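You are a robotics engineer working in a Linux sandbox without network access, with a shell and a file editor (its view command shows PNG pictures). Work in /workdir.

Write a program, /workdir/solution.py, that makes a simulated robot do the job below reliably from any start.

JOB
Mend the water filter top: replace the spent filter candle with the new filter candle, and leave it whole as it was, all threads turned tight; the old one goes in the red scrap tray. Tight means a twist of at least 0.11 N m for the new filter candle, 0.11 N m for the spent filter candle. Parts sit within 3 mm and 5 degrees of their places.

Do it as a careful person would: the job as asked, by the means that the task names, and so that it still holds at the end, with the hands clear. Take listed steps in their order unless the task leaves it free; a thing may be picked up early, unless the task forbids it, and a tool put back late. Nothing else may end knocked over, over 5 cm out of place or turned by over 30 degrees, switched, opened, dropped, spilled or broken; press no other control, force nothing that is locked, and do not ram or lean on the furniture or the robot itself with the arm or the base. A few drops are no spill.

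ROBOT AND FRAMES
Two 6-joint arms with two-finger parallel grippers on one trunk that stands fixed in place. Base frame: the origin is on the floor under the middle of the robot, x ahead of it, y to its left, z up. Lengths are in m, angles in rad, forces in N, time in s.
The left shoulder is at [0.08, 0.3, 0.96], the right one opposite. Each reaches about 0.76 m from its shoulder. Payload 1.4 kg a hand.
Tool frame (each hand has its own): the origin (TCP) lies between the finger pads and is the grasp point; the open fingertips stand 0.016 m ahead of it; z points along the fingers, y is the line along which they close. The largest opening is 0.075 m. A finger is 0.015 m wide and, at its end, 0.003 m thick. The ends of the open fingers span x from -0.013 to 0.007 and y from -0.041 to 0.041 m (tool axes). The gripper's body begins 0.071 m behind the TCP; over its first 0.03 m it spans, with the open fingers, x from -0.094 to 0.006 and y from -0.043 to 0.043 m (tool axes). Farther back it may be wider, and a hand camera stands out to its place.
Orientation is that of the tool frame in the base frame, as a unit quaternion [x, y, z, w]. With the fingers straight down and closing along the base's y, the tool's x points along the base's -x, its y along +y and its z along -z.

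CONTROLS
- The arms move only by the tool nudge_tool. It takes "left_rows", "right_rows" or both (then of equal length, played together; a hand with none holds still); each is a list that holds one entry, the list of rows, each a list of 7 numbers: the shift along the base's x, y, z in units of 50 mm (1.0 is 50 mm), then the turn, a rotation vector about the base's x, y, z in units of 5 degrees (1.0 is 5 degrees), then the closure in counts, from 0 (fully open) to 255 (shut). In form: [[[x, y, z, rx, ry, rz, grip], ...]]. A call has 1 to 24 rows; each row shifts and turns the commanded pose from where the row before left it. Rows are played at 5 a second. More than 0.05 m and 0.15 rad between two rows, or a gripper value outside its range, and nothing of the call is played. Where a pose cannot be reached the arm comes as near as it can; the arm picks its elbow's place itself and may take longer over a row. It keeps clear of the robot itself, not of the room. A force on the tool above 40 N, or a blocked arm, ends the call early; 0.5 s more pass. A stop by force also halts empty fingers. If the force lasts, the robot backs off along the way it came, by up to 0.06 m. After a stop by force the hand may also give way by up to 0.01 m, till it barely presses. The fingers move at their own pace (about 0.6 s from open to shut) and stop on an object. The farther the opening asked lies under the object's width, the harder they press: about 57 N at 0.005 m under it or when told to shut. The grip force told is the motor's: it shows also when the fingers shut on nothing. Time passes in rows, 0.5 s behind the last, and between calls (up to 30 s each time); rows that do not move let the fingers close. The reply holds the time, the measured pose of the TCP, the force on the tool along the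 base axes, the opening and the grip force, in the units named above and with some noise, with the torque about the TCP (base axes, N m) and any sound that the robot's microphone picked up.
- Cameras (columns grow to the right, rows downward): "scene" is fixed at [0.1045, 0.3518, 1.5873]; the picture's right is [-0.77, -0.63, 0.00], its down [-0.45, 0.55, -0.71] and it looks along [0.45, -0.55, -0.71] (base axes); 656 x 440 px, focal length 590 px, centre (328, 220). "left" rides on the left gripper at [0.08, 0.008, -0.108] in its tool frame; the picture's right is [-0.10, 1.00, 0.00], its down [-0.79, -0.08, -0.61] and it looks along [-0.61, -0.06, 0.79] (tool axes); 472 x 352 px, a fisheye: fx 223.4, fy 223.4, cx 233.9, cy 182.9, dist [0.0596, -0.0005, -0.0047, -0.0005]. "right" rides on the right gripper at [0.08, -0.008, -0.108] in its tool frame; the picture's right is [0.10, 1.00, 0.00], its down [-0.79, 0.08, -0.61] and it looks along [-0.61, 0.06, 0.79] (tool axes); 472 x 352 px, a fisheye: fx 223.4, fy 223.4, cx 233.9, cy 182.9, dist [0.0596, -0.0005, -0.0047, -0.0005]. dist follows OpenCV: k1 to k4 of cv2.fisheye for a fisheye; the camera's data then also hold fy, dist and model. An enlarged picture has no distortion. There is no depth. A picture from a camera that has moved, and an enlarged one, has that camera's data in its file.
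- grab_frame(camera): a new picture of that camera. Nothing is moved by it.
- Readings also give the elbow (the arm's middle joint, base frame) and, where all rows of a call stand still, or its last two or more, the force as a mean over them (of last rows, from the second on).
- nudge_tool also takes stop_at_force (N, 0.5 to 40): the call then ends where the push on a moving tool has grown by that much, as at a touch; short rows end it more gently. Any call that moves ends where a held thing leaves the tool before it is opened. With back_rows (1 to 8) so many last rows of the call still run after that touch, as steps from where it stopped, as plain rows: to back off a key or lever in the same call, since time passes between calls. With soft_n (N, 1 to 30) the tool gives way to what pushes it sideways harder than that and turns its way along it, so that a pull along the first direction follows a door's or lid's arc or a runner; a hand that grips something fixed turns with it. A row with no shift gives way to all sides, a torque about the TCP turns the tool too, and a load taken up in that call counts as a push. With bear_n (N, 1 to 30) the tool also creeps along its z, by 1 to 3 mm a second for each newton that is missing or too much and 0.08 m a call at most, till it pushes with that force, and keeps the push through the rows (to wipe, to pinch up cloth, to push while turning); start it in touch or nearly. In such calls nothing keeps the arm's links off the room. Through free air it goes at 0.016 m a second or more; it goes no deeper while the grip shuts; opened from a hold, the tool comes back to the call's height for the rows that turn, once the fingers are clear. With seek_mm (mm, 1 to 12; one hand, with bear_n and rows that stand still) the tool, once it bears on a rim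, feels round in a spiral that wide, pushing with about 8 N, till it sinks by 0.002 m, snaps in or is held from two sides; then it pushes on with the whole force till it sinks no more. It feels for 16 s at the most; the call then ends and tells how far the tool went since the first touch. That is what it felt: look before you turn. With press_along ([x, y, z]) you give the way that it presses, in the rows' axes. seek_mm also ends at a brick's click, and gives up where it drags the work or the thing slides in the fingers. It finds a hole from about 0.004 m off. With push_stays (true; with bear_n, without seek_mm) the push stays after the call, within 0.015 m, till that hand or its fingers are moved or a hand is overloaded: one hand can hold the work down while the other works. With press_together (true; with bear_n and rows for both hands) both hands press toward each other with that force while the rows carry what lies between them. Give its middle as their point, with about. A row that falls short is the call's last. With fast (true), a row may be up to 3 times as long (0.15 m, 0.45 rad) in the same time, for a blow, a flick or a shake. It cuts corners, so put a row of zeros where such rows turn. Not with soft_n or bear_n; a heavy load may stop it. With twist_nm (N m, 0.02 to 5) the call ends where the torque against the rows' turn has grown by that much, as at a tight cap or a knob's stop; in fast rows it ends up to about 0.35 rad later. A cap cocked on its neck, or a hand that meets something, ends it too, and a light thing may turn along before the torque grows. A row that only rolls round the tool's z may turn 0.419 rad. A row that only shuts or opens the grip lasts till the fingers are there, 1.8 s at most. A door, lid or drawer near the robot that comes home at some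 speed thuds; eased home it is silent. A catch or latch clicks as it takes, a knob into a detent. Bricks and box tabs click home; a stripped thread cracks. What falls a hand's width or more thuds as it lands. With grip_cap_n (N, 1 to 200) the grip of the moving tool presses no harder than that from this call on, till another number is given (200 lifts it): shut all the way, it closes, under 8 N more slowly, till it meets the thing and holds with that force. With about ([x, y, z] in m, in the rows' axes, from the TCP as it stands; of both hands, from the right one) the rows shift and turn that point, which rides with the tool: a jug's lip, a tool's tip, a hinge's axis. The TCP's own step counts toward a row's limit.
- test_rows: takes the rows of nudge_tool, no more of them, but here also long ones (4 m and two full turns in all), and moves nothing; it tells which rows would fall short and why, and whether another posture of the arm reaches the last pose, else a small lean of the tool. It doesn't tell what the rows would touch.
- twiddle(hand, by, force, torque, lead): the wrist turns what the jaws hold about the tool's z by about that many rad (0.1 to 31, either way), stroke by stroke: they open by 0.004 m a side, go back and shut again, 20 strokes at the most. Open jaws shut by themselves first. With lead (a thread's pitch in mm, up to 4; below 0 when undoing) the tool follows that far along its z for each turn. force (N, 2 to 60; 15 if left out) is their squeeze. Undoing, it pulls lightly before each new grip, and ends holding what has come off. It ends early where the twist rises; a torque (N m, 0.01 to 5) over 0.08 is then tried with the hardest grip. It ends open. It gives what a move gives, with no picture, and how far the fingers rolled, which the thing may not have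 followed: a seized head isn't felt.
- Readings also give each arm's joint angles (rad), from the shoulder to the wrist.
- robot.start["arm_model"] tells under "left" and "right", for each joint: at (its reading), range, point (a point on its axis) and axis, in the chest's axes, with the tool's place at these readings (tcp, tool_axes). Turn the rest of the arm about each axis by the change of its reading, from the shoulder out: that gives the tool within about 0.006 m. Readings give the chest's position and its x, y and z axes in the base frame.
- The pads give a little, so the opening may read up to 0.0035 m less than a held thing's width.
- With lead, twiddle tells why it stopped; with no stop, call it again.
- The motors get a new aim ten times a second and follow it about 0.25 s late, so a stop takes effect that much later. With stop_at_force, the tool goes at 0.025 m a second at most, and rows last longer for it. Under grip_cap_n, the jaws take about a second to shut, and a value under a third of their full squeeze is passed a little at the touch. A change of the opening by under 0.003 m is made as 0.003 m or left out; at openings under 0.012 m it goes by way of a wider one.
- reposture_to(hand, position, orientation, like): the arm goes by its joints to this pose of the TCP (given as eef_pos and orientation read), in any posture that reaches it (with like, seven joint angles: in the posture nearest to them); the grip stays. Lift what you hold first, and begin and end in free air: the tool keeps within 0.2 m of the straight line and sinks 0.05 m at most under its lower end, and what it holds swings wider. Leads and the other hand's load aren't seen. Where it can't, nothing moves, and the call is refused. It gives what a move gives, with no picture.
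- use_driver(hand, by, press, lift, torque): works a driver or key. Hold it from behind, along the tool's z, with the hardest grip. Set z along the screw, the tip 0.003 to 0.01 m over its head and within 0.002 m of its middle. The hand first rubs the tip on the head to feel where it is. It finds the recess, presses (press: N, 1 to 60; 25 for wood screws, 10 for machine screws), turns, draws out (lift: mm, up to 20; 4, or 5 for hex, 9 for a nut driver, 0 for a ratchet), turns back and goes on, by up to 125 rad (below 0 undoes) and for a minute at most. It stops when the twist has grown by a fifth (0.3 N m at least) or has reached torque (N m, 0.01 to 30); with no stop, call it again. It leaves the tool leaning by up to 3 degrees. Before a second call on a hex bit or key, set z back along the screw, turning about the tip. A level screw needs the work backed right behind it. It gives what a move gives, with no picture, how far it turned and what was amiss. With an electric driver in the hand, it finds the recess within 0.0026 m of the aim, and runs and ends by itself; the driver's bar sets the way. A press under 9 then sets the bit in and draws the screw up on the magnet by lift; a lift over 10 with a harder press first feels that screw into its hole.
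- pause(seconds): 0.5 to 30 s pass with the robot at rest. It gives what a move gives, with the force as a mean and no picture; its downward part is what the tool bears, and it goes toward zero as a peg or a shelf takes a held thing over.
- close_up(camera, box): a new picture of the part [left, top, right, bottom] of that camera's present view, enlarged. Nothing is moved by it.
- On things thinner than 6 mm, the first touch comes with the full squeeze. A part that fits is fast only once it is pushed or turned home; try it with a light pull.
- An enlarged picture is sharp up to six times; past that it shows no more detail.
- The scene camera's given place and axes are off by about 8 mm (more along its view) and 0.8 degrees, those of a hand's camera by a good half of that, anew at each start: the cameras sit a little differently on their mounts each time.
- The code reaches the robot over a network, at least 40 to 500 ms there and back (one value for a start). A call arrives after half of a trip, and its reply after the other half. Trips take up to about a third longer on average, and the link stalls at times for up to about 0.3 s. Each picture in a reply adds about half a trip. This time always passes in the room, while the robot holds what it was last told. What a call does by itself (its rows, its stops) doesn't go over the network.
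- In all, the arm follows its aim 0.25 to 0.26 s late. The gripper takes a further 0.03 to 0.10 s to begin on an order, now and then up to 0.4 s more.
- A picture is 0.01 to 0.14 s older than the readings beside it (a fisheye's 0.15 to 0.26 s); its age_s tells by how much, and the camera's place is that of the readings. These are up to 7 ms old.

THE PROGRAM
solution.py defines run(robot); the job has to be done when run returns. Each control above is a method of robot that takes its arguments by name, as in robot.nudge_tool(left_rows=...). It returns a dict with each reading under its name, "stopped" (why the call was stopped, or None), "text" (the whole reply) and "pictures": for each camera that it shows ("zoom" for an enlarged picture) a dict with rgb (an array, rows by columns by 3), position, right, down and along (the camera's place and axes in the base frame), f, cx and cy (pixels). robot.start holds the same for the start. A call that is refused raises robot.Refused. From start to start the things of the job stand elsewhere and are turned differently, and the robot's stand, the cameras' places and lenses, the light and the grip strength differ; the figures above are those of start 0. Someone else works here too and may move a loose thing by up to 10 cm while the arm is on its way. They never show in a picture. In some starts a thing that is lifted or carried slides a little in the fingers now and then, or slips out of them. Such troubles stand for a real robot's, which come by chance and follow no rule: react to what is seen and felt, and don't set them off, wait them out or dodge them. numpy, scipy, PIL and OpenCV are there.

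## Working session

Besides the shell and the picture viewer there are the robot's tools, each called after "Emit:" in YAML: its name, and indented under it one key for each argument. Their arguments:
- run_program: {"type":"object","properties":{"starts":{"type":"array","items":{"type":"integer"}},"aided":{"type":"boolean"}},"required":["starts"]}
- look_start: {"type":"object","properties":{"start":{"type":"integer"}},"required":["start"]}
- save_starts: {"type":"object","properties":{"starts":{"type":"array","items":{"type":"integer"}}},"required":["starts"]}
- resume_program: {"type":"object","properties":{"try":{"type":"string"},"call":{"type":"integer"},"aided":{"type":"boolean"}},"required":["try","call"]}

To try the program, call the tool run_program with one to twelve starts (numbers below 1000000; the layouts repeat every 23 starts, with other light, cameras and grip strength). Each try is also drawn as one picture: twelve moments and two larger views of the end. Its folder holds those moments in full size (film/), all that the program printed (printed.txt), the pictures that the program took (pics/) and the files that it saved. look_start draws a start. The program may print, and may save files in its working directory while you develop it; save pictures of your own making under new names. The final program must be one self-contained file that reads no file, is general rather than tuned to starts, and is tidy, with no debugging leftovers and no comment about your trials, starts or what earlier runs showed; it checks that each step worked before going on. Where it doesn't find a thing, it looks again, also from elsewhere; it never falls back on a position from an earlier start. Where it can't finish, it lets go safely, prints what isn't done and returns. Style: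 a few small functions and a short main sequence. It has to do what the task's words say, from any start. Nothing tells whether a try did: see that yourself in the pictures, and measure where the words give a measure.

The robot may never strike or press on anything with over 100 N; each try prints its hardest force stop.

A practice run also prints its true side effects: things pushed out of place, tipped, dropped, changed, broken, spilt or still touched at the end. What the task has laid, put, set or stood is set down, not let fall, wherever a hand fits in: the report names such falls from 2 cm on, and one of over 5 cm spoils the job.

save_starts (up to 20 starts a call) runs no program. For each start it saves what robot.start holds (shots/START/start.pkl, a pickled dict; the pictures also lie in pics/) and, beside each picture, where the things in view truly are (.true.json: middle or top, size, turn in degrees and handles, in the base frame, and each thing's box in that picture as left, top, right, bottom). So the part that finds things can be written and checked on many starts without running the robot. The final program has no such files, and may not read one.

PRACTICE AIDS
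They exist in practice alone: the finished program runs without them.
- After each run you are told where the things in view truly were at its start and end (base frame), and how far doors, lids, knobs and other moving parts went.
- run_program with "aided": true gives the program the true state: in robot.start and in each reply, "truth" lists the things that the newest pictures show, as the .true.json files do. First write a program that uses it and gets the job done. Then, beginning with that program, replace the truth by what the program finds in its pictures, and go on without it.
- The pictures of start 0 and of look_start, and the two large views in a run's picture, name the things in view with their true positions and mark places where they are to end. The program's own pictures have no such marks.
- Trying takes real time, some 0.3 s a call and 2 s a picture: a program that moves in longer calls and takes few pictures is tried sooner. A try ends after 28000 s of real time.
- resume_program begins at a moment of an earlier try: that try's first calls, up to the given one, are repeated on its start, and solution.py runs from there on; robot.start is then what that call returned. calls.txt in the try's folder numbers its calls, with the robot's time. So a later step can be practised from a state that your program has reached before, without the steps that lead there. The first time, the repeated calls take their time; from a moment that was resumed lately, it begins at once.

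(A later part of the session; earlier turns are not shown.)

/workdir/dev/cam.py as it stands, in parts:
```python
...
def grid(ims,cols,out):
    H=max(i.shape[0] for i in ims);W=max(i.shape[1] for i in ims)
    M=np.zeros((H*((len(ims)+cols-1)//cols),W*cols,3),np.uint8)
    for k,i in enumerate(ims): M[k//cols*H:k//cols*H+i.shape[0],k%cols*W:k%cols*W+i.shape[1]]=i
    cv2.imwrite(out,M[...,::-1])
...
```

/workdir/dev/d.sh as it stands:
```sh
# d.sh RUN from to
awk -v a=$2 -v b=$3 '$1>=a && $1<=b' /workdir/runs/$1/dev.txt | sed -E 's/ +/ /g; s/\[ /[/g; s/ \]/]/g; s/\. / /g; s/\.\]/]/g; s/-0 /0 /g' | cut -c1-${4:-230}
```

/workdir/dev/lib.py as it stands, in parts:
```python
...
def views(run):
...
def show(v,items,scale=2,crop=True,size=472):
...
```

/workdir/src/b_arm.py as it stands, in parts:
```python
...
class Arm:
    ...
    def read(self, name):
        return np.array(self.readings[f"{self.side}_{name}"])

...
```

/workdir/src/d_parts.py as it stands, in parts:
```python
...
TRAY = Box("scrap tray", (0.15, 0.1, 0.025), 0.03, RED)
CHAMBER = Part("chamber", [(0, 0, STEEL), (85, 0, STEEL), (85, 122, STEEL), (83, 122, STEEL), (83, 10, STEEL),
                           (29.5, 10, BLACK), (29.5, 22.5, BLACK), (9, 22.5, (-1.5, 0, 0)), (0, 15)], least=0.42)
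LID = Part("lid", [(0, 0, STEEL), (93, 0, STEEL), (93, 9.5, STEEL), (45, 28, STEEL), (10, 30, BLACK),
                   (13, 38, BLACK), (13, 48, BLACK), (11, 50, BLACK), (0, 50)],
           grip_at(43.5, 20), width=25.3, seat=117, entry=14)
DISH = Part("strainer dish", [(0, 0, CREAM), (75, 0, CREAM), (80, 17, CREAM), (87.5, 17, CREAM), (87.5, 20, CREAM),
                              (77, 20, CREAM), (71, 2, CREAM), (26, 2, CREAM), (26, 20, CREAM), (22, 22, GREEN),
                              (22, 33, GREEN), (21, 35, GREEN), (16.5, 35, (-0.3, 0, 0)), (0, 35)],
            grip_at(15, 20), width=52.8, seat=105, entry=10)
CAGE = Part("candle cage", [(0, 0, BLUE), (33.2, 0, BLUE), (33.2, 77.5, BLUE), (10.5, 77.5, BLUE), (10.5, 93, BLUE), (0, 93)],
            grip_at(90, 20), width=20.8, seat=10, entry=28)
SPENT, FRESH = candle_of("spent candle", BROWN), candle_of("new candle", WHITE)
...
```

View /workdir/runs/011_start0/film.png

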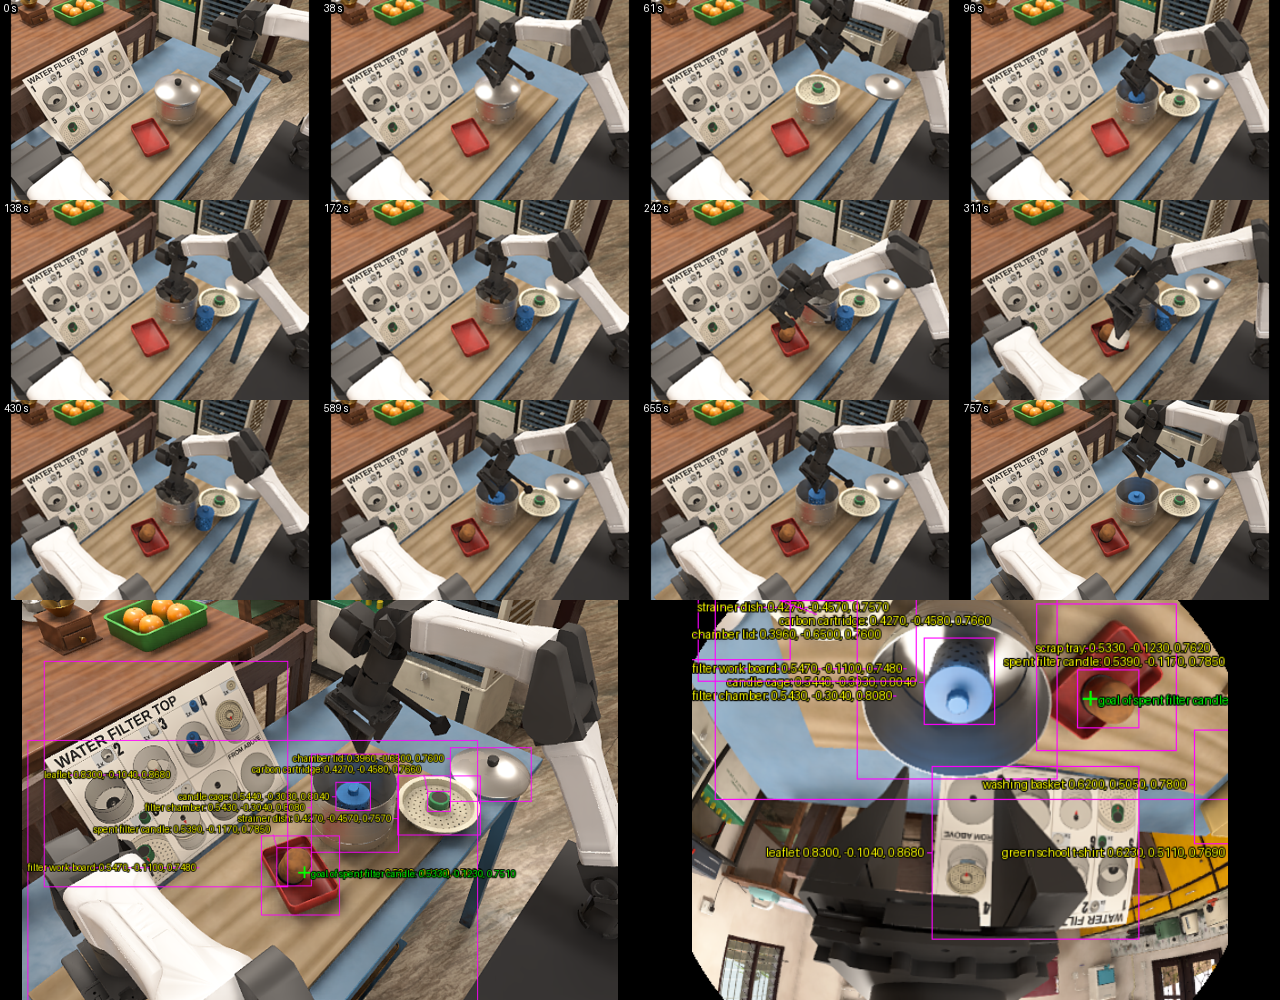

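```bash
cd /workdir && bash dev/d.sh 011_start0 345 420; echo; bash dev/d.sh 011_start3 0 345 200 | grep -v "regrip PUSH\|comes_off"
```

```text
345 487 refit.take.find SEE candle 0.93 [-136.6 -208 51] tilt [0.3 -0.7] T[-133 -206 47] y-89 t0 
349 490 refit.take.pick SEE candle 0.84 [-134.2 -208.5 49.1] tilt [0.4 -0.7] T[-133 -206 47] y-89 t0 
353 496 refit.take.pick GRIP at [-138 -208.4 98.3] miss [-0.4 -0.6 1.2] e [-0.1 -0.4 0.5 -0.3 0.2 0.3] F [-1.1 0.2 0.5] Tz 0.0 g20.8 off [0.4 0.6 -1.2]
359 502 refit.line_up.check_hold SEE candle 0.84 [-4.1 -190.7 142] tilt [-0.4 0] T[-4 -191 139] y-87 t1 
359 502 refit.line_up SEE chamber 0.61 [-3.5 -192.8 61.4] tilt [0.9 -0.7] T[-4 -194 61] y-21 t0 
366 508 refit.line_up.check_hold SEE candle 0.61 [-3 -192.8 85.7] tilt [-0.4 0.1] T[-4 -192 84] y-87 t0 
366 508 refit.line_up SEE chamber 0.70 [-3.2 -194.3 62.8] tilt [1 -0.1] T[-4 -194 61] y-21 t0 
369 512 refit.lower PUSH at [-10.7 -195.3 110.1] miss [0.4 0.4 -6.7] e [0 0.8 0.1 -0.7 -0.1 -0] F [0.5 -0.4 5] Tz 0.02 g20.8
374 517 refit.find SEE candle 0.86 [-4.6 -193.3 62.4] tilt [-2.7 -0.4] T[-5 -194 57] y-87 t0 
377 519 refit.take.find SEE candle 0.88 [-5.5 -192 62.3] tilt [-2.2 -0.7] T[-5 -194 57] y-87 t0 
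383 524 refit.take.pick SEE candle 0.75 [-4.3 -192.1 61.3] tilt [-1.4 -0.5] T[-5 -194 57] y-87 t0 
385 528 refit.take.pick GRIP at [-10.4 -193.6 109.7] miss [0.3 1 1.8] e [0.1 0 -0.3 0.4 0 -0.3] F [2.1 0.3 4.1] Tz 0.0 g20.8 off [-0.3 -1 -1.8]
391 533 refit.line_up.check_hold SEE candle 0.77 [-5.2 -193.7 147.2] tilt [1 -0.5] T[-4 -194 143] y-88 t2 
391 533 refit.line_up SEE chamber 0.65 [-3.5 -192 61.9] tilt [0.8 -0.7] T[-4 -194 61] y-21 t0 
395 537 refit.line_up.check_hold SEE candle 0.70 [-5.5 -192.3 86.5] tilt [-0.4 0.5] T[-5 -194 82] y-88 t1 
395 537 refit.line_up SEE chamber 0.70 [-3.3 -191.8 62.3] tilt [0.9 -0.2] T[-4 -194 61] y-21 t0 
399 541 refit.lower PUSH at [-8.3 -192.1 109.8] miss [-0.7 0.2 -10.3] e [0.1 0.8 1.1 -1.7 -0.1 -0.2] F [0.9 -0.9 5.5] Tz -0.02 g20.8
404 546 refit.find SEE candle 0.87 [-3.7 -190 63] tilt [-2.8 -0.6] T[-4 -193 57] y-88 t0 
407 548 refit.take.find SEE candle 0.85 [-3.7 -190 62.4] tilt [-3.4 -0.5] T[-4 -193 57] y-88 t0 
413 554 refit.take.pick SEE candle 0.76 [-2.6 -191.8 61.9] tilt [-1.9 -0.4] T[-4 -193 57] y-88 t0 
417 559 refit.take.pick GRIP at [-8.8 -193.8 111.8] miss [0 1.5 0.2] e [0 0.3 -0.5 0.4 -0.3 0.3] F [2.1 -0.3 0.2] Tz -0.02 g20.8 off [0 -1.5 -0.2]
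420 561 refit.line_up.check_hold SEE candle 0.79 [-4.7 -191.7 144.7] tilt [1.6 -0.4] T[-5 -193 142] y-88 t2 
420 561 refit.line_up SEE chamber 0.57 [-3.2 -190.7 60.6] tilt [2 0] T[-4 -194 61] y-21 t0 

2 1 calibrate right True [80.9 -7 -115.4]
7 5 calibrate right True [0.4 0 0 -1.7 -1.4 -0.9] [-557.4 146.9 -746.6]
10 10 calibrate right True [0.8 -0.3 -0.1 -1.1 -1.2 -0.5] [-556.2 148.8 -747.1]
13 15 calibrate right True [1.1 -0.5 -0.1 -0.9 -0.9 -0.2] [-555.2 149.2 -746.9]
16 19 survey.find SEE scrap t 0.51 [24.4 81.5 12.1] tilt [-3.6 0.1] T[-45 76 15] y-179 t0 
16 19 survey.find SEE scrap t 0.95 [-50.8 80.9 8.8] tilt [-0.2 -1.1] T[-45 76 15] y-179 t0 
19 23 survey.find.find SEE scrap t 0.79 [-49.7 84.6 1.9] tilt [-5.8 0.1] T[-45 76 15] y-179 t0 
22 27 survey.find SEE lid 0.90 [1.8 -197.8 139.2] tilt [0.2 -0.3] T[0 -200 142] y-90 t0 
25 29 park.take.find SEE lid 0.88 [2 -196.6 138.8] tilt [0.1 -0.3] T[0 -200 142] y-90 t0 
30 34 park.take.pick SEE lid 0.91 [1 -198 141.2] tilt [0.2 -0.5] T[0 -200 142] y-90 t0 
33 38 park.take.pick GRIP at [-4.4 -199.2 166.4] miss [1 1.4 0.1] e [0.1 0.2 -0.3 0.1 0.1 0.5] F [-1.1 0.8 1.5] Tz 0.01 g25.2 off [-0.8 -1.4 -0.1]
38 45 park.put.check_hold SEE lid 0.92 [-139.9 -539.7 29.6] tilt [0.2 0.2] T[-150 -535 26] y-129 t0 
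44 51 park.put.lower PUSH at [-142.4 -537.9 42.6] miss [-1.3 1.2 -9.1] e [-0.1 1.2 -0.2 -0.1 -0.1 -0] F [-0.7 -0.4 4] Tz 0.04 g24.8
49 57 park.find SEE lid 0.92 [-138.9 -540.8 12.8] tilt [0.4 0.4] T[-148 -536 13] y-129 t0 
52 61 park.take.find SEE straine 0.76 [-1.5 -197 123.7] tilt [-0.1 -0.4] T[0 -200 115] y-90 t0 
57 65 park.take.pick SEE straine 0.78 [-1.1 -197.2 124] tilt [-0.2 -0.6] T[0 -200 115] y-90 t0 
61 70 park.take.pick GRIP at [-6.4 -198.3 128.7] miss [0.7 1.5 -0.3] e [0.1 0.6 -1.1 1 -0.2 0] F [0.1 0.8 1.1] Tz -0.01 g52.6 off [-0.6 -1.6 0.3]
66 76 park.put.travel MOVE short [-3.5 2.3 -2.8] [0.2 0.5 -0.1] room 1.16 at [-131.8 -341.3 39.9] miss [-3.5 2.3 -2.8] e [0.2 0 0.7 -0.1 0.2 0.2] F [-1.7 1.6 -0.7] Tz -0.02 g52.6
68 77 park.put.check_hold SEE straine 0.74 [-127.2 -343.6 35.7] tilt [-0.4 0.2] T[-130 -340 27] y-112 t0 
74 83 park.put.lower PUSH at [-130.4 -338.8 22.3] miss [-4.1 1 -7.6] e [-0.2 1 0.3 -0.3 0 0] F [-0.3 0.5 3.9] Tz 0.06 g52.6
79 88 park.find SEE straine 0.81 [-129.3 -340.7 19.3] tilt [0.2 -0.3] T[-129 -339 10] y-112 t0 
82 92 park.take.find SEE candle 0.87 [-2.1 -197.7 61.6] tilt [-2 -0] T[0 -200 57] y-90 t0 
88 97 park.take.pick SEE candle 0.80 [-1.1 -198 61.1] tilt [-1.3 -0.3] T[0 -200 57] y-90 t0 
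94 104 park.take.pick GRIP at [-8.1 -198.5 108.3] miss [1.3 0.6 3] e [0.1 -0.6 0.4 -0.5 0.2 -0] F [0.8 0.8 1.6] Tz -0.02 g20.9 off [-1.3 -0.8 -2.9]
98 109 park.put.check_hold SEE candle 0.84 [-142 -200.9 76.4] tilt [1.4 -0.2] T[-140 -200 75] y-93 t1 
103 114 park.put.lower MOVE short [2.4 0.3 1.9] [0 -0.7 -0] room 0.98 at [-148.5 -199.3 121.2] miss [2.4 0.3 1.9] e [0 -0.3 -0.1 -0.5 -0.2 0] F [-0.4 0.2 0] Tz -0.01 g20.9
104 116 park.put.lower PUSH at [-143.3 -200.4 96.2] miss [-2.8 1.3 -8.2] e [0.2 0.7 1.1 -1.4 0.1 0] F [-0.6 -0.3 8.1] Tz 0.0 g20.9
109 121 park.find SEE candle 0.96 [-138.4 -197.6 49.7] tilt [0.3 -0.1] T[-135 -197 47] y-93 t0 
112 124 unscrew.find SEE spent c 0.78 [-0.5 -196.4 47.5] tilt [2 -0] T[0 -200 48] y-90 t0 T[0 -200 61] y-90 t0
118 130 unscrew SEE spent c 0.72 [-0.6 -196.9 50.4] tilt [0.9 -0.2] T[0 -200 48] y-90 t0 T[0 -200 61] y-90 t0
124 136 unscrew GRIP at [-6.2 -198.6 76] miss [1 2.1 0.1] e [0.2 0.3 -0.6 0.3 -0.2 0.2] F [2.4 -0.2 -0.4] Tz 0.0 g51.8 off [-0.8 -2.2 -0.1]
125 139 unscrew.twist PUSH 10 at [-3.1 -204.6 74.5] miss [3.7 2.8 1.6] e [0.2 -0.3 0.2 -0.8 -0.3 -0.3] F [-4.1 -0.2 9.7] Tz -0.03 g51.8
130 148 unscrew.regrip SEE spent c 0.63 [-1.1 -199 50.8] tilt [0.1 -0.6] T[0 -200 48] y-19 t0 T[0 -200 61] y-90 t0
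134 153 unscrew.regrip GRIP at [-0.7 -194.6 78.2] miss [-0.1 -0.1 -1.7] e [0 -0.3 1 -0.8 0 0] F [-4.8 -0.6 0.3] Tz -0.01 g51.1 off [-0.1 0.1 1.7]
135 158 unscrew.twist PUSH 2 at [-3 -202.5 78.9] miss [1.3 -0.2 -0.7] e [0.1 0.3 -0.3 -0.1 0.3 -0.3] F [-3.7 1.4 1.3] Tz -0.04 g51.1
140 167 unscrew.regrip SEE spent c 0.64 [-1.2 -199.4 50.8] tilt [-0.4 -0.9] T[0 -199 49] y161 t0 T[0 -199 61] y-90 t0
142 169 unscrew.regrip GRIP at [-1.3 -195.5 76] miss [0.7 0.6 0.6] e [0.2 -0.1 0 0 0.2 -0.2] F [-4.1 0.1 0.5] Tz 0.0 g51.5 off [0.6 -0.7 -0.6]
143 175 unscrew.twist PUSH 2 at [-2.7 -202.9 76.6] miss [2.1 0.6 -0.6] e [-0.1 0.3 -0.4 0 -0.5 -0.5] F [-6.1 -0.5 2.4] Tz -0.04 g51.5
149 184 unscrew.regrip SEE spent c 0.69 [-5.2 -197.8 52.6] tilt [-0.2 -0.5] T[-5 -199 50] y-19 t0 T[-5 -199 61] y-90 t0
152 187 unscrew.regrip GRIP at [-5.2 -193.9 78.1] miss [0.6 0.3 0.3] e [0 -0.2 0.2 -0.2 0 0] F [-6.1 0 0.6] Tz 0.06 g51.1 off [0.3 -0.5 -0.3]
153 193 unscrew.twist PUSH 2 at [-7.2 -201.6 78.8] miss [2.3 0.4 -0.7] e [0.1 0.5 -0.8 0.2 -0.2 -0.5] F [-1.6 0.6 3.5] Tz -0.01 g51.1
159 203 unscrew.regrip SEE spent c 0.75 [-6 -197.9 53.4] tilt [-0.1 -0.6] T[-6 -199 51] y160 t0 T[-6 -199 61] y-90 t0
161 205 unscrew.regrip GRIP at [-5.5 -194.1 79.1] miss [0 0.5 0] e [0 0 0 0 0 -0.4] F [-1.2 -1.2 0.4] Tz 0.01 g51.5 off [0.5 0.1 -0]
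162 210 unscrew.twist PUSH 2 at [-7.9 -200.9 79.8] miss [1.5 -0.1 -0.7] e [0.2 0.2 -0.3 0 0.3 -0.6] F [-4.9 0.5 2.4] Tz -0.02 g51.5
168 220 unscrew.regrip SEE spent c 0.73 [-9.2 -198.8 54.1] tilt [-0.2 -0.6] T[-8 -199 52] y-20 t0 T[-8 -199 61] y-89 t0
170 223 unscrew.regrip GRIP at [-8.8 -194.5 78.6] miss [0.2 0.1 1.3] e [0 0.2 -0.6 0.5 0 0] F [0.8 1.1 3.7] Tz -0.01 g51.1 off [0.1 -0.2 -1.3]
171 228 unscrew.twist PUSH 2 at [-11 -203.8 79.6] miss [1.8 1.5 -1] e [0 0.4 -0.5 0 -0.6 -0] F [-2.7 0.2 1.7] Tz -0.04 g51.1
177 237 unscrew.regrip SEE spent c 0.75 [-12.6 -198 55.4] tilt [-0.3 -0.7] T[-12 -198 53] y160 t0 T[-12 -198 61] y-89 t0
180 241 unscrew.regrip GRIP at [-11.9 -193.8 81.7] miss [-0.1 0.2 -0.6] e [-0.1 -0.5 1 -0.9 -0.3 0] F [-0.4 0.1 0.5] Tz 0.01 g51.5 off [0.2 0.1 0.6]
181 246 unscrew.twist PUSH 2 at [-14.1 -201.3 82] miss [1.2 -0.1 -0.3] e [0 0.4 -0.6 0.3 0.1 -0.4] F [-2.2 0.4 1.2] Tz -0.07 g51.5
186 254 scrap.find SEE scrap t 0.94 [-47.4 82.3 6.6] tilt [0.6 -2.8] T[-45 76 15] y-179 t0 
193 262 scrap.put.check_hold SEE spent c 0.70 [-47.4 84 58.4] tilt [-20.2 -10.9] T[-41 79 56] y-76 t22 
199 268 scrap.put.lower PUSH at [-56.4 79.6 63.3] miss [-2.9 -2.8 -7.9] e [0 0.8 -0.1 0.6 0.3 0] F [-1.7 -0.4 1] Tz -0.01 g51.5
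201 270 scrap.put.let_go MOVE short [-7.4 -5.1 -10.1] [-1 1.7 -0.1] room 1.29 at [-49 84.7 118.4] miss [-7.4 -5.1 -10.1] e [-0.1 0.3 1 0.6 0 -0] F [0.1 0 -0.7] Tz -0.02 g65.5
204 273 scrap.find SEE spent c 0.58 [-43.6 82.8 37] tilt [-18.8 -11.8] T[-38 82 38] y-76 t22 
207 276 calibrate left True [76 5.9 -102.5]
212 282 calibrate left True [0.6 0.1 0.1 4.1 2.8 -1.5] [-536.5 149.6 -747.2]
215 287 calibrate left True [1.3 0.3 0.1 3.8 2.6 -0.8] [-532.5 156.3 -745]
218 292 calibrate left True [0.4 0.1 0 3.4 2.6 -1.8] [-539 151.9 -747.2]
221 296 fetch.find SEE new can 0.32 [-11 264.9 25.8] tilt az75 el2 T[-40 215 27] y-101 t95 
221 296 fetch.find SEE new can 0.77 [-39.7 212.2 25.1] tilt az-25 el-4 T[-40 215 27] y-101 t95 
224 307 fetch.find.find SEE new can 0.77 [-39.3 211.5 26.5] tilt az-25 el-3 T[-40 215 27] y-101 t95 
231 313 fetch.pick SEE new can 0.74 [-41.6 210.4 26.5] tilt az-26 el-3 T[-40 215 27] y-101 t95 
233 316 fetch.pick GRIP at [-45.2 212.7 31.6] miss [0.7 -0.8 1.5] e [0.1 0 -0.4 0.4 0.4 0.4] F [-1.5 2.4 0.7] Tz 0.0 g51.5 off [1.6 0.5 -0.9]
238 322 hand_over.check_hold SEE new can 0.57 [-119.8 129.8 209.3] tilt az-91 el49 T[-120 136 206] y131 t42 
244 329 hand_over.pick SEE new can 0.59 [-129.7 136.3 210.5] tilt az-92 el46 T[-119 136 206] y131 t42 
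248 332 hand_over.pick SEE new can 0.58 [-129.7 136.7 210.5] tilt az-92 el46 T[-119 136 206] y131 t42 
252 337 hand_over.pick GRIP at [-133.8 117.8 228.6] miss [-0.3 0.4 -0.3] e [0.1 0.3 -0.4 0.4 -0.1 -0] F [2.8 -0.3 0.8] Tz -0.04 g49.7 off [0.3 -0.2 0.5]
259 348 screw_in.find SEE chamber 0.72 [-9.4 -195.1 58.8] tilt [0.4 -0.8] T[-11 -198 61] y-89 t0 
266 355 screw_in.line_up.check_hold SEE new can 0.63 [-9.3 -194.5 136.3] tilt [-4.2 -0.2] T[-6 -195 132] y103 t2 T[-11 -198 61] y-89 t0
266 355 screw_in.line_up SEE chamber 0.63 [-11.8 -198.5 60.8] tilt [1.1 -1.3] T[-11 -198 61] y-89 t0 
271 359 screw_in.line_up.check_hold SEE new can 0.59 [-9.5 -197.1 61.7] tilt [1.8 -0] T[-11 -200 60] y103 t6 T[-11 -198 61] y-89 t0
271 359 screw_in.line_up SEE chamber 0.55 [-12.3 -195.8 62] tilt [0.8 0.1] T[-11 -198 61] y-89 t0 
273 362 screw_in.lower PUSH at [-16.8 -194.8 83.2] miss [-2.3 -0.4 -7.3] e [0 0.4 1 -0.9 0 0] F [0.7 -1.7 1.9] Tz -0.04 g49.7
274 365 screw_in.twist PUSH 2 at [-14.2 -200.2 83.4] miss [0.3 -1.5 -0.5] e [-0.1 0 0.1 0 0.4 -1.8] F [-0.1 1.3 0.6] Tz -0.23 g49.7
276 372 screw_in.twist PUSH 5 at [-12.4 -190.5 81.8] miss [-0.2 0.6 1.1] e [0 -0.1 0 0.2 -0.3 0.1] F [-4.3 -0.1 2.3] Tz 0.03 g49.7
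282 381 screw_in.regrip SEE new can 0.55 [-14.1 -196.4 54.8] tilt [0.7 -0] T[-12 -197 53] y14 t0 T[-12 -197 61] y-4 t0
287 386 screw_in.regrip.close_on MOVE short [-1.7 -0.4 -2.2] [0 0.3 0.2] room 0.35 at [-13.1 -199.9 82.6] miss [-1.7 -0.4 -2.2] e [-0.1 0 0.5 -0.2 0.1 -0.3] F [-3 0.5 -0.8] Tz 0.03 g64.8
288 388 screw_in.regrip GRIP at [-13.8 -199.5 83.8] miss [-1.1 -0.8 -3.4] e [-0.1 -0.2 1.1 -0.9 0.1 -0.3] F [1.5 -1 0.6] Tz 0.0 g49.7 off [0.9 -1 3.3]
289 393 screw_in.twist PUSH 5 at [-12.7 -190.8 82] miss [-2.5 -2.5 1.8] e [-0.2 -0.7 0.9 0 0.3 0.3] F [-2.6 0.5 3.1] Tz 0.02 g49.7
295 402 screw_in.regrip SEE new can 0.63 [-13.8 -196.5 54.1] tilt [-0.3 -0.1] T[-11 -197 52] y-165 t0 T[-11 -197 61] y-4 t0
298 406 screw_in.regrip GRIP at [-14.4 -200.8 74.6] miss [0.3 0.3 5.2] e [0 -0.5 -0.3 0.5 0 0] F [0.9 0.2 2.1] Tz 0.02 g50.0 off [-0.4 0.3 -5.2]
299 411 screw_in.twist PUSH 5 at [-12.3 -191.5 72.8] miss [-0.6 -0.7 1.8] e [0.1 -0.8 1.1 -0.7 0.8 0.1] F [-5.8 -0.6 3.7] Tz 0.0 g50.0
304 420 screw_in.regrip SEE new can 0.43 [-14.8 -193.1 51.2] tilt [-1 0] T[-12 -196 51] y14 t0 T[-12 -196 61] y-4 t0
306 422 screw_in.regrip GRIP at [-14.1 -197.4 77.8] miss [-0.5 0.3 -0.9] e [-0.1 0.2 -0.1 0.2 -0.2 0.1] F [3.5 -0.4 -0.4] Tz -0.01 g50.0 off [-0.3 -0.5 0.9]
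307 428 screw_in.twist PUSH 5 at [-12.4 -191.4 75.6] miss [-1.9 2.6 2.2] e [0.2 -0.7 0.9 0 -0.3 0.7] F [-0.9 -0.7 5.2] Tz 0.05 g50.0
313 437 screw_in.regrip SEE new can 0.41 [-14.4 -190.4 48.6] tilt [0.4 0.2] T[-11 -196 50] y-165 t0 T[-11 -196 61] y-4 t0
317 441 screw_in.regrip GRIP at [-13.7 -193.9 73.6] miss [-1.3 -0.7 0.7] e [-0.2 -0.7 1 -0.6 -0.1 0] F [0.6 0.2 1.1] Tz 0.04 g50.0 off [0.8 -1.2 -0.7]
318 446 screw_in.twist PUSH 5 at [-13.2 -193.3 71.8] miss [-2.4 6 1.8] e [0.2 -0.7 0.7 0.2 -1.5 0.6] F [0.8 -0.7 5] Tz 0.03 g50.0
323 455 screw_in.regrip SEE new can 0.31 [-15 -189.7 47.3] tilt [0 0.3] T[-12 -196 49] y14 t0 T[-12 -196 61] y-4 t0
329 463 screw_in.find SEE chamber 0.59 [-12.5 -193.7 58.7] tilt [0.7 -0.4] T[-12 -196 61] y-4 t0 
```

```bash
cd /workdir && bash dev/d.sh 011_start7 0 345 200 | grep -v "regrip PUSH\|comes_off\|regrip GRIP"; cat > dev/fv.py <<'E'
exec(open('/workdir/dev/lib.py').read())
# fv.py RUN cols size index...
ALL={t.name:t for t in(LID,DISH,CAGE,CHAMBER,SPENT,FRESH,TRAY)}
ims=[]; cols=int(sys.argv[1]); size=int(sys.argv[2])
for a in sys.argv[3:]:
    if 'start' in a:
        run='/workdir/runs/'+a; V=views(run); F=pickle.load(open(run+'/extra.pkl','rb'))['fits']; continue
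    i=int(a.rstrip('f')); v=V[i]; last={}
    for f in F:
        if f[0]==i: last[f[1]]=f
    v.tag='%d '%i+' '.join('%.2f'%f[3] for f in last.values())
    if a.endswith('f') or not last: ims.append(cv2.resize(show(v,[(ALL[n],f[2]) for n,f in last.items()],crop=False),(size*4//3,size),interpolation=cv2.INTER_AREA))
    else:
        for n,f in last.items():
            v.usable=np.unpackbits(f[5])[:v.usable.size].reshape(v.usable.shape); ims.append(show(v,[(ALL[n],f[2])],size=size))
grid(ims,cols,'/workdir/tmp/a.png')
E
python3 dev/fv.py 5 380 011_start0 105 113 170 178 204 213 219 232 236 274 314 332 83 90
```

```text
2 1 calibrate right True [82.3 -8 -115.7]
7 7 calibrate right True [0 0.1 0 4.8 -0.7 0.5] [-379.4 61 -744.7]
10 13 calibrate right True [0.3 0.2 0 4.6 -0.6 0.6] [-380.2 59.4 -745.3]
13 20 calibrate right True [0.6 0.4 0.1 4.6 -0.8 1] [-379.2 57.2 -744.4]
16 26 survey.find SEE scrap t 0.91 [32 58.8 6] tilt [-0.2 -1] T[34 49 15] y131 t0 
19 30 survey.find SEE lid 0.92 [2.3 -195.6 140.5] tilt [0.5 0] T[0 -200 142] y-90 t0 
22 34 park.take.find SEE lid 0.85 [1.3 -194.4 139.9] tilt [0.3 0.1] T[0 -200 142] y-90 t0 
26 39 park.take.pick SEE lid 0.89 [1.8 -193.9 143.4] tilt [0.6 -0.2] T[0 -200 142] y-90 t0 
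28 43 park.take.pick GRIP at [-1.9 -194.8 167.9] miss [-0.6 0.2 0.9] e [0 -0.1 -0.1 0.2 -0.1 -0.1] F [0.9 -0.6 3.9] Tz -0.02 g25.1 off [0.6 -0.3 -0.9]
32 50 park.put.check_hold SEE lid 0.91 [-139 -540.7 31.3] tilt [0 -0] T[-142 -537 26] y-158 t0 
37 57 park.put.lower MOVE short [-1.1 1.8 -0.4] [0 0.2 -0.1] room 0.88 at [-140.7 -539.4 51.7] miss [-1.1 1.8 -0.4] e [0.1 -0.1 0.5 -0.1 0.2 0.1] F [0.7 -1 -1.2] Tz -0.02 g25.1
38 59 park.put.lower PUSH at [-142.5 -537.5 40] miss [0.7 -0.1 -9.7] e [-0.1 1.8 0.2 -1.9 -0.2 0.2] F [-1.1 2.1 9.8] Tz 0.09 g25.1
43 65 park.find SEE lid 0.93 [-144.7 -550.7 12] tilt [0.5 0.7] T[-146 -545 13] y-157 t0 
46 70 park.take.find SEE straine 0.77 [-3.7 -194.8 126] tilt [0.9 0] T[-2 -200 115] y-90 t0 
51 76 park.take.pick SEE straine 0.79 [-3.1 -195.1 126.2] tilt [0.3 -0.2] T[-2 -200 115] y-90 t0 
54 82 park.take.pick GRIP at [-7.1 -196 129.9] miss [-0.6 0.1 0.6] e [0 -0.2 0.1 0.1 0 0.1] F [0 0.9 2.1] Tz -0.03 g52.4 off [0.5 -0.2 -0.6]
57 86 park.put.check_hold SEE straine 0.80 [-52.6 -378 29.2] tilt [0.5 -0.6] T[-52 -379 18] y-125 t1 
62 93 park.put.lower MOVE short [3.7 -1.7 0.5] [-0.3 -0.8 -0.1] room 0.65 at [-57 -376.6 31.3] miss [3.7 -1.7 0.5] e [0 0 0 -1 -0.3 -0.1] F [0.1 -1.1 -1.1] Tz 0.0 g52.4
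63 95 park.put.lower PUSH at [-52.6 -378.9 24.6] miss [-0.6 0.6 -9.8] e [0 2 0.5 -2.4 -0.1 0.2] F [-3.1 0.9 13.6] Tz -0.03 g52.4
68 101 park.find SEE straine 0.74 [-40.4 -378.4 21.7] tilt [0 0.6] T[-41 -379 10] y-127 t0 
71 105 park.take.find SEE candle 0.91 [-2.1 -195.1 62.6] tilt [-0.6 -0.4] T[0 -200 57] y-90 t0 
76 111 park.take.pick SEE candle 0.78 [-2 -194.9 63] tilt [-1.2 -0.4] T[0 -200 57] y-90 t0 
78 116 park.take.pick GRIP at [-8.1 -195.7 110.4] miss [0.5 -0.2 2.8] e [0 -0.5 -0.1 0.3 0.1 0.1] F [-1 -0.1 1.1] Tz -0.02 g20.8 off [-0.5 0.3 -2.8]
81 121 park.put.check_hold SEE candle 0.85 [-92.9 -89 74.9] tilt [1.3 1.2] T[-88 -93 71] y-66 t2 
85 127 park.put.lower PUSH at [-90.4 -91 99.9] miss [-4.1 -2.5 -10.2] e [-0.1 1.7 0.9 -1.1 -0.1 -0.1] F [-2.2 -0.3 11.6] Tz -0.06 g20.8
90 133 park.find SEE candle 0.92 [-76.4 -93.4 50.1] tilt [0.6 0.5] T[-72 -98 47] y-65 t0 
93 137 unscrew.find SEE spent c 0.82 [-2.1 -196.6 50.2] tilt [2.8 0.5] T[0 -200 48] y-90 t0 T[0 -200 61] y-90 t0
100 146 unscrew SEE spent c 0.68 [-3.7 -195.1 51.7] tilt [1.6 0.1] T[0 -200 48] y-90 t0 T[0 -200 61] y-90 t0
105 153 unscrew GRIP at [-8.8 -195.7 78] miss [0.2 0 -0.6] e [-0.1 0 0.3 -0.4 -0.1 -0.1] F [-0.8 0.3 0.2] Tz -0.04 g51.8 off [-0.2 0.1 0.6]
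106 157 unscrew.twist PUSH 10 at [-4.7 -201 75.8] miss [0.6 1.8 2.2] e [0.2 -0.2 -0.3 0.5 -0.2 -0.7] F [1.7 0.3 8.2] Tz -0.04 g51.8
111 166 unscrew.regrip SEE spent c 0.52 [-2.6 -196.9 50.7] tilt [-0.4 -0.3] T[0 -200 48] y-1 t0 T[0 -200 61] y-90 t0
116 178 unscrew.twist PUSH 2 at [-3.6 -199.8 76.9] miss [1 -0.5 0.3] e [0 0.5 -0.7 0.6 0.2 -0.4] F [-0.1 -0.3 1.2] Tz 0.02 g51.5
122 189 unscrew.regrip SEE spent c 0.53 [-2.3 -196.5 51.5] tilt [-0.1 -0.5] T[0 -200 49] y179 t0 T[0 -200 61] y-90 t0
125 198 unscrew.twist PUSH 2 at [-3.2 -199.9 78] miss [1.1 0.6 -0.2] e [0 0.3 -0.4 0.1 -0.1 -0.4] F [-2 -1.7 2.6] Tz -0.07 g51.8
131 209 unscrew.regrip SEE spent c 0.61 [-4.5 -196.1 53.1] tilt [-0.2 -0.9] T[-2 -200 50] y-1 t0 T[-2 -200 61] y-90 t0
134 218 unscrew.twist PUSH 2 at [-5.2 -200.2 78.4] miss [1 0.3 -0.3] e [-0.1 0.3 -0.3 0.2 -0.2 -0.8] F [-2.5 -0.3 2.3] Tz -0.02 g51.5
141 230 unscrew.regrip SEE spent c 0.60 [-4.6 -196.1 53.9] tilt [0 -0.6] T[-2 -200 51] y179 t0 T[-2 -200 61] y-90 t0
144 239 unscrew.twist PUSH 2 at [-5.4 -200.5 80.3] miss [1 1.6 -0.6] e [0 0.3 -0.2 0.2 -0.5 -0.7] F [-3.2 -0.8 1.4] Tz -0.03 g51.8
150 250 unscrew.regrip SEE spent c 0.72 [-5.7 -195.8 54.9] tilt [-0.1 -0.6] T[-3 -200 52] y-2 t0 T[-3 -200 61] y-89 t0
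154 261 unscrew.twist PUSH 2 at [-6.5 -200.1 81.5] miss [1.5 1.7 -0.9] e [0 0.3 0 -0.3 -0.5 -0.1] F [-3.6 0.4 0] Tz -0.02 g51.5
160 272 unscrew.regrip SEE spent c 0.70 [-6.2 -196.1 56.1] tilt [-0.4 -1.3] T[-4 -200 53] y178 t0 T[-4 -200 61] y-89 t0
163 281 unscrew.twist PUSH 2 at [-6.5 -200.6 81.9] miss [1.3 1.2 -0.1] e [0.1 0.3 -0.5 0.3 -0.2 -0.5] F [-0.1 0.1 1.6] Tz -0.02 g51.8
168 290 scrap.find SEE scrap t 0.91 [31.4 62.2 8.4] tilt [-1 -0.4] T[34 49 15] y131 t0 
172 296 scrap.put.check_hold SEE spent c 0.68 [29.9 61.3 56] tilt [-17.7 -16.1] T[35 54 51] y-58 t21 
178 304 scrap.put.lower PUSH at [27.9 58.8 64.1] miss [-5.5 -4.4 -10] e [0 1 0.3 0.6 -0.2 -0.1] F [0.1 0.8 2.2] Tz 0.02 g51.8
183 311 scrap.find SEE spent c 0.44 [43.1 64.3 36.4] tilt [-14.4 -12.9] T[45 58 38] y-59 t22 
183 311 scrap.find SEE spent c 0.51 [-11.9 77.2 30.9] tilt [-12.7 -9.5] T[45 58 38] y-59 t22 
186 315 scrap.find SEE spent c 0.53 [42.3 67.6 36.8] tilt [-15.9 -11.1] T[45 58 38] y-59 t22 
186 315 scrap.find SEE spent c 0.56 [6.8 31.7 38] tilt az-131 el63 T[45 58 38] y-59 t22 
189 320 scrap.find.find SEE spent c 0.56 [-17.2 52.8 36] tilt az-133 el62 T[45 58 38] y-59 t22 
194 326 scrap.find SEE scrap t 0.86 [35.5 63.4 4.7] tilt [3 2] T[36 51 15] y131 t0 
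```

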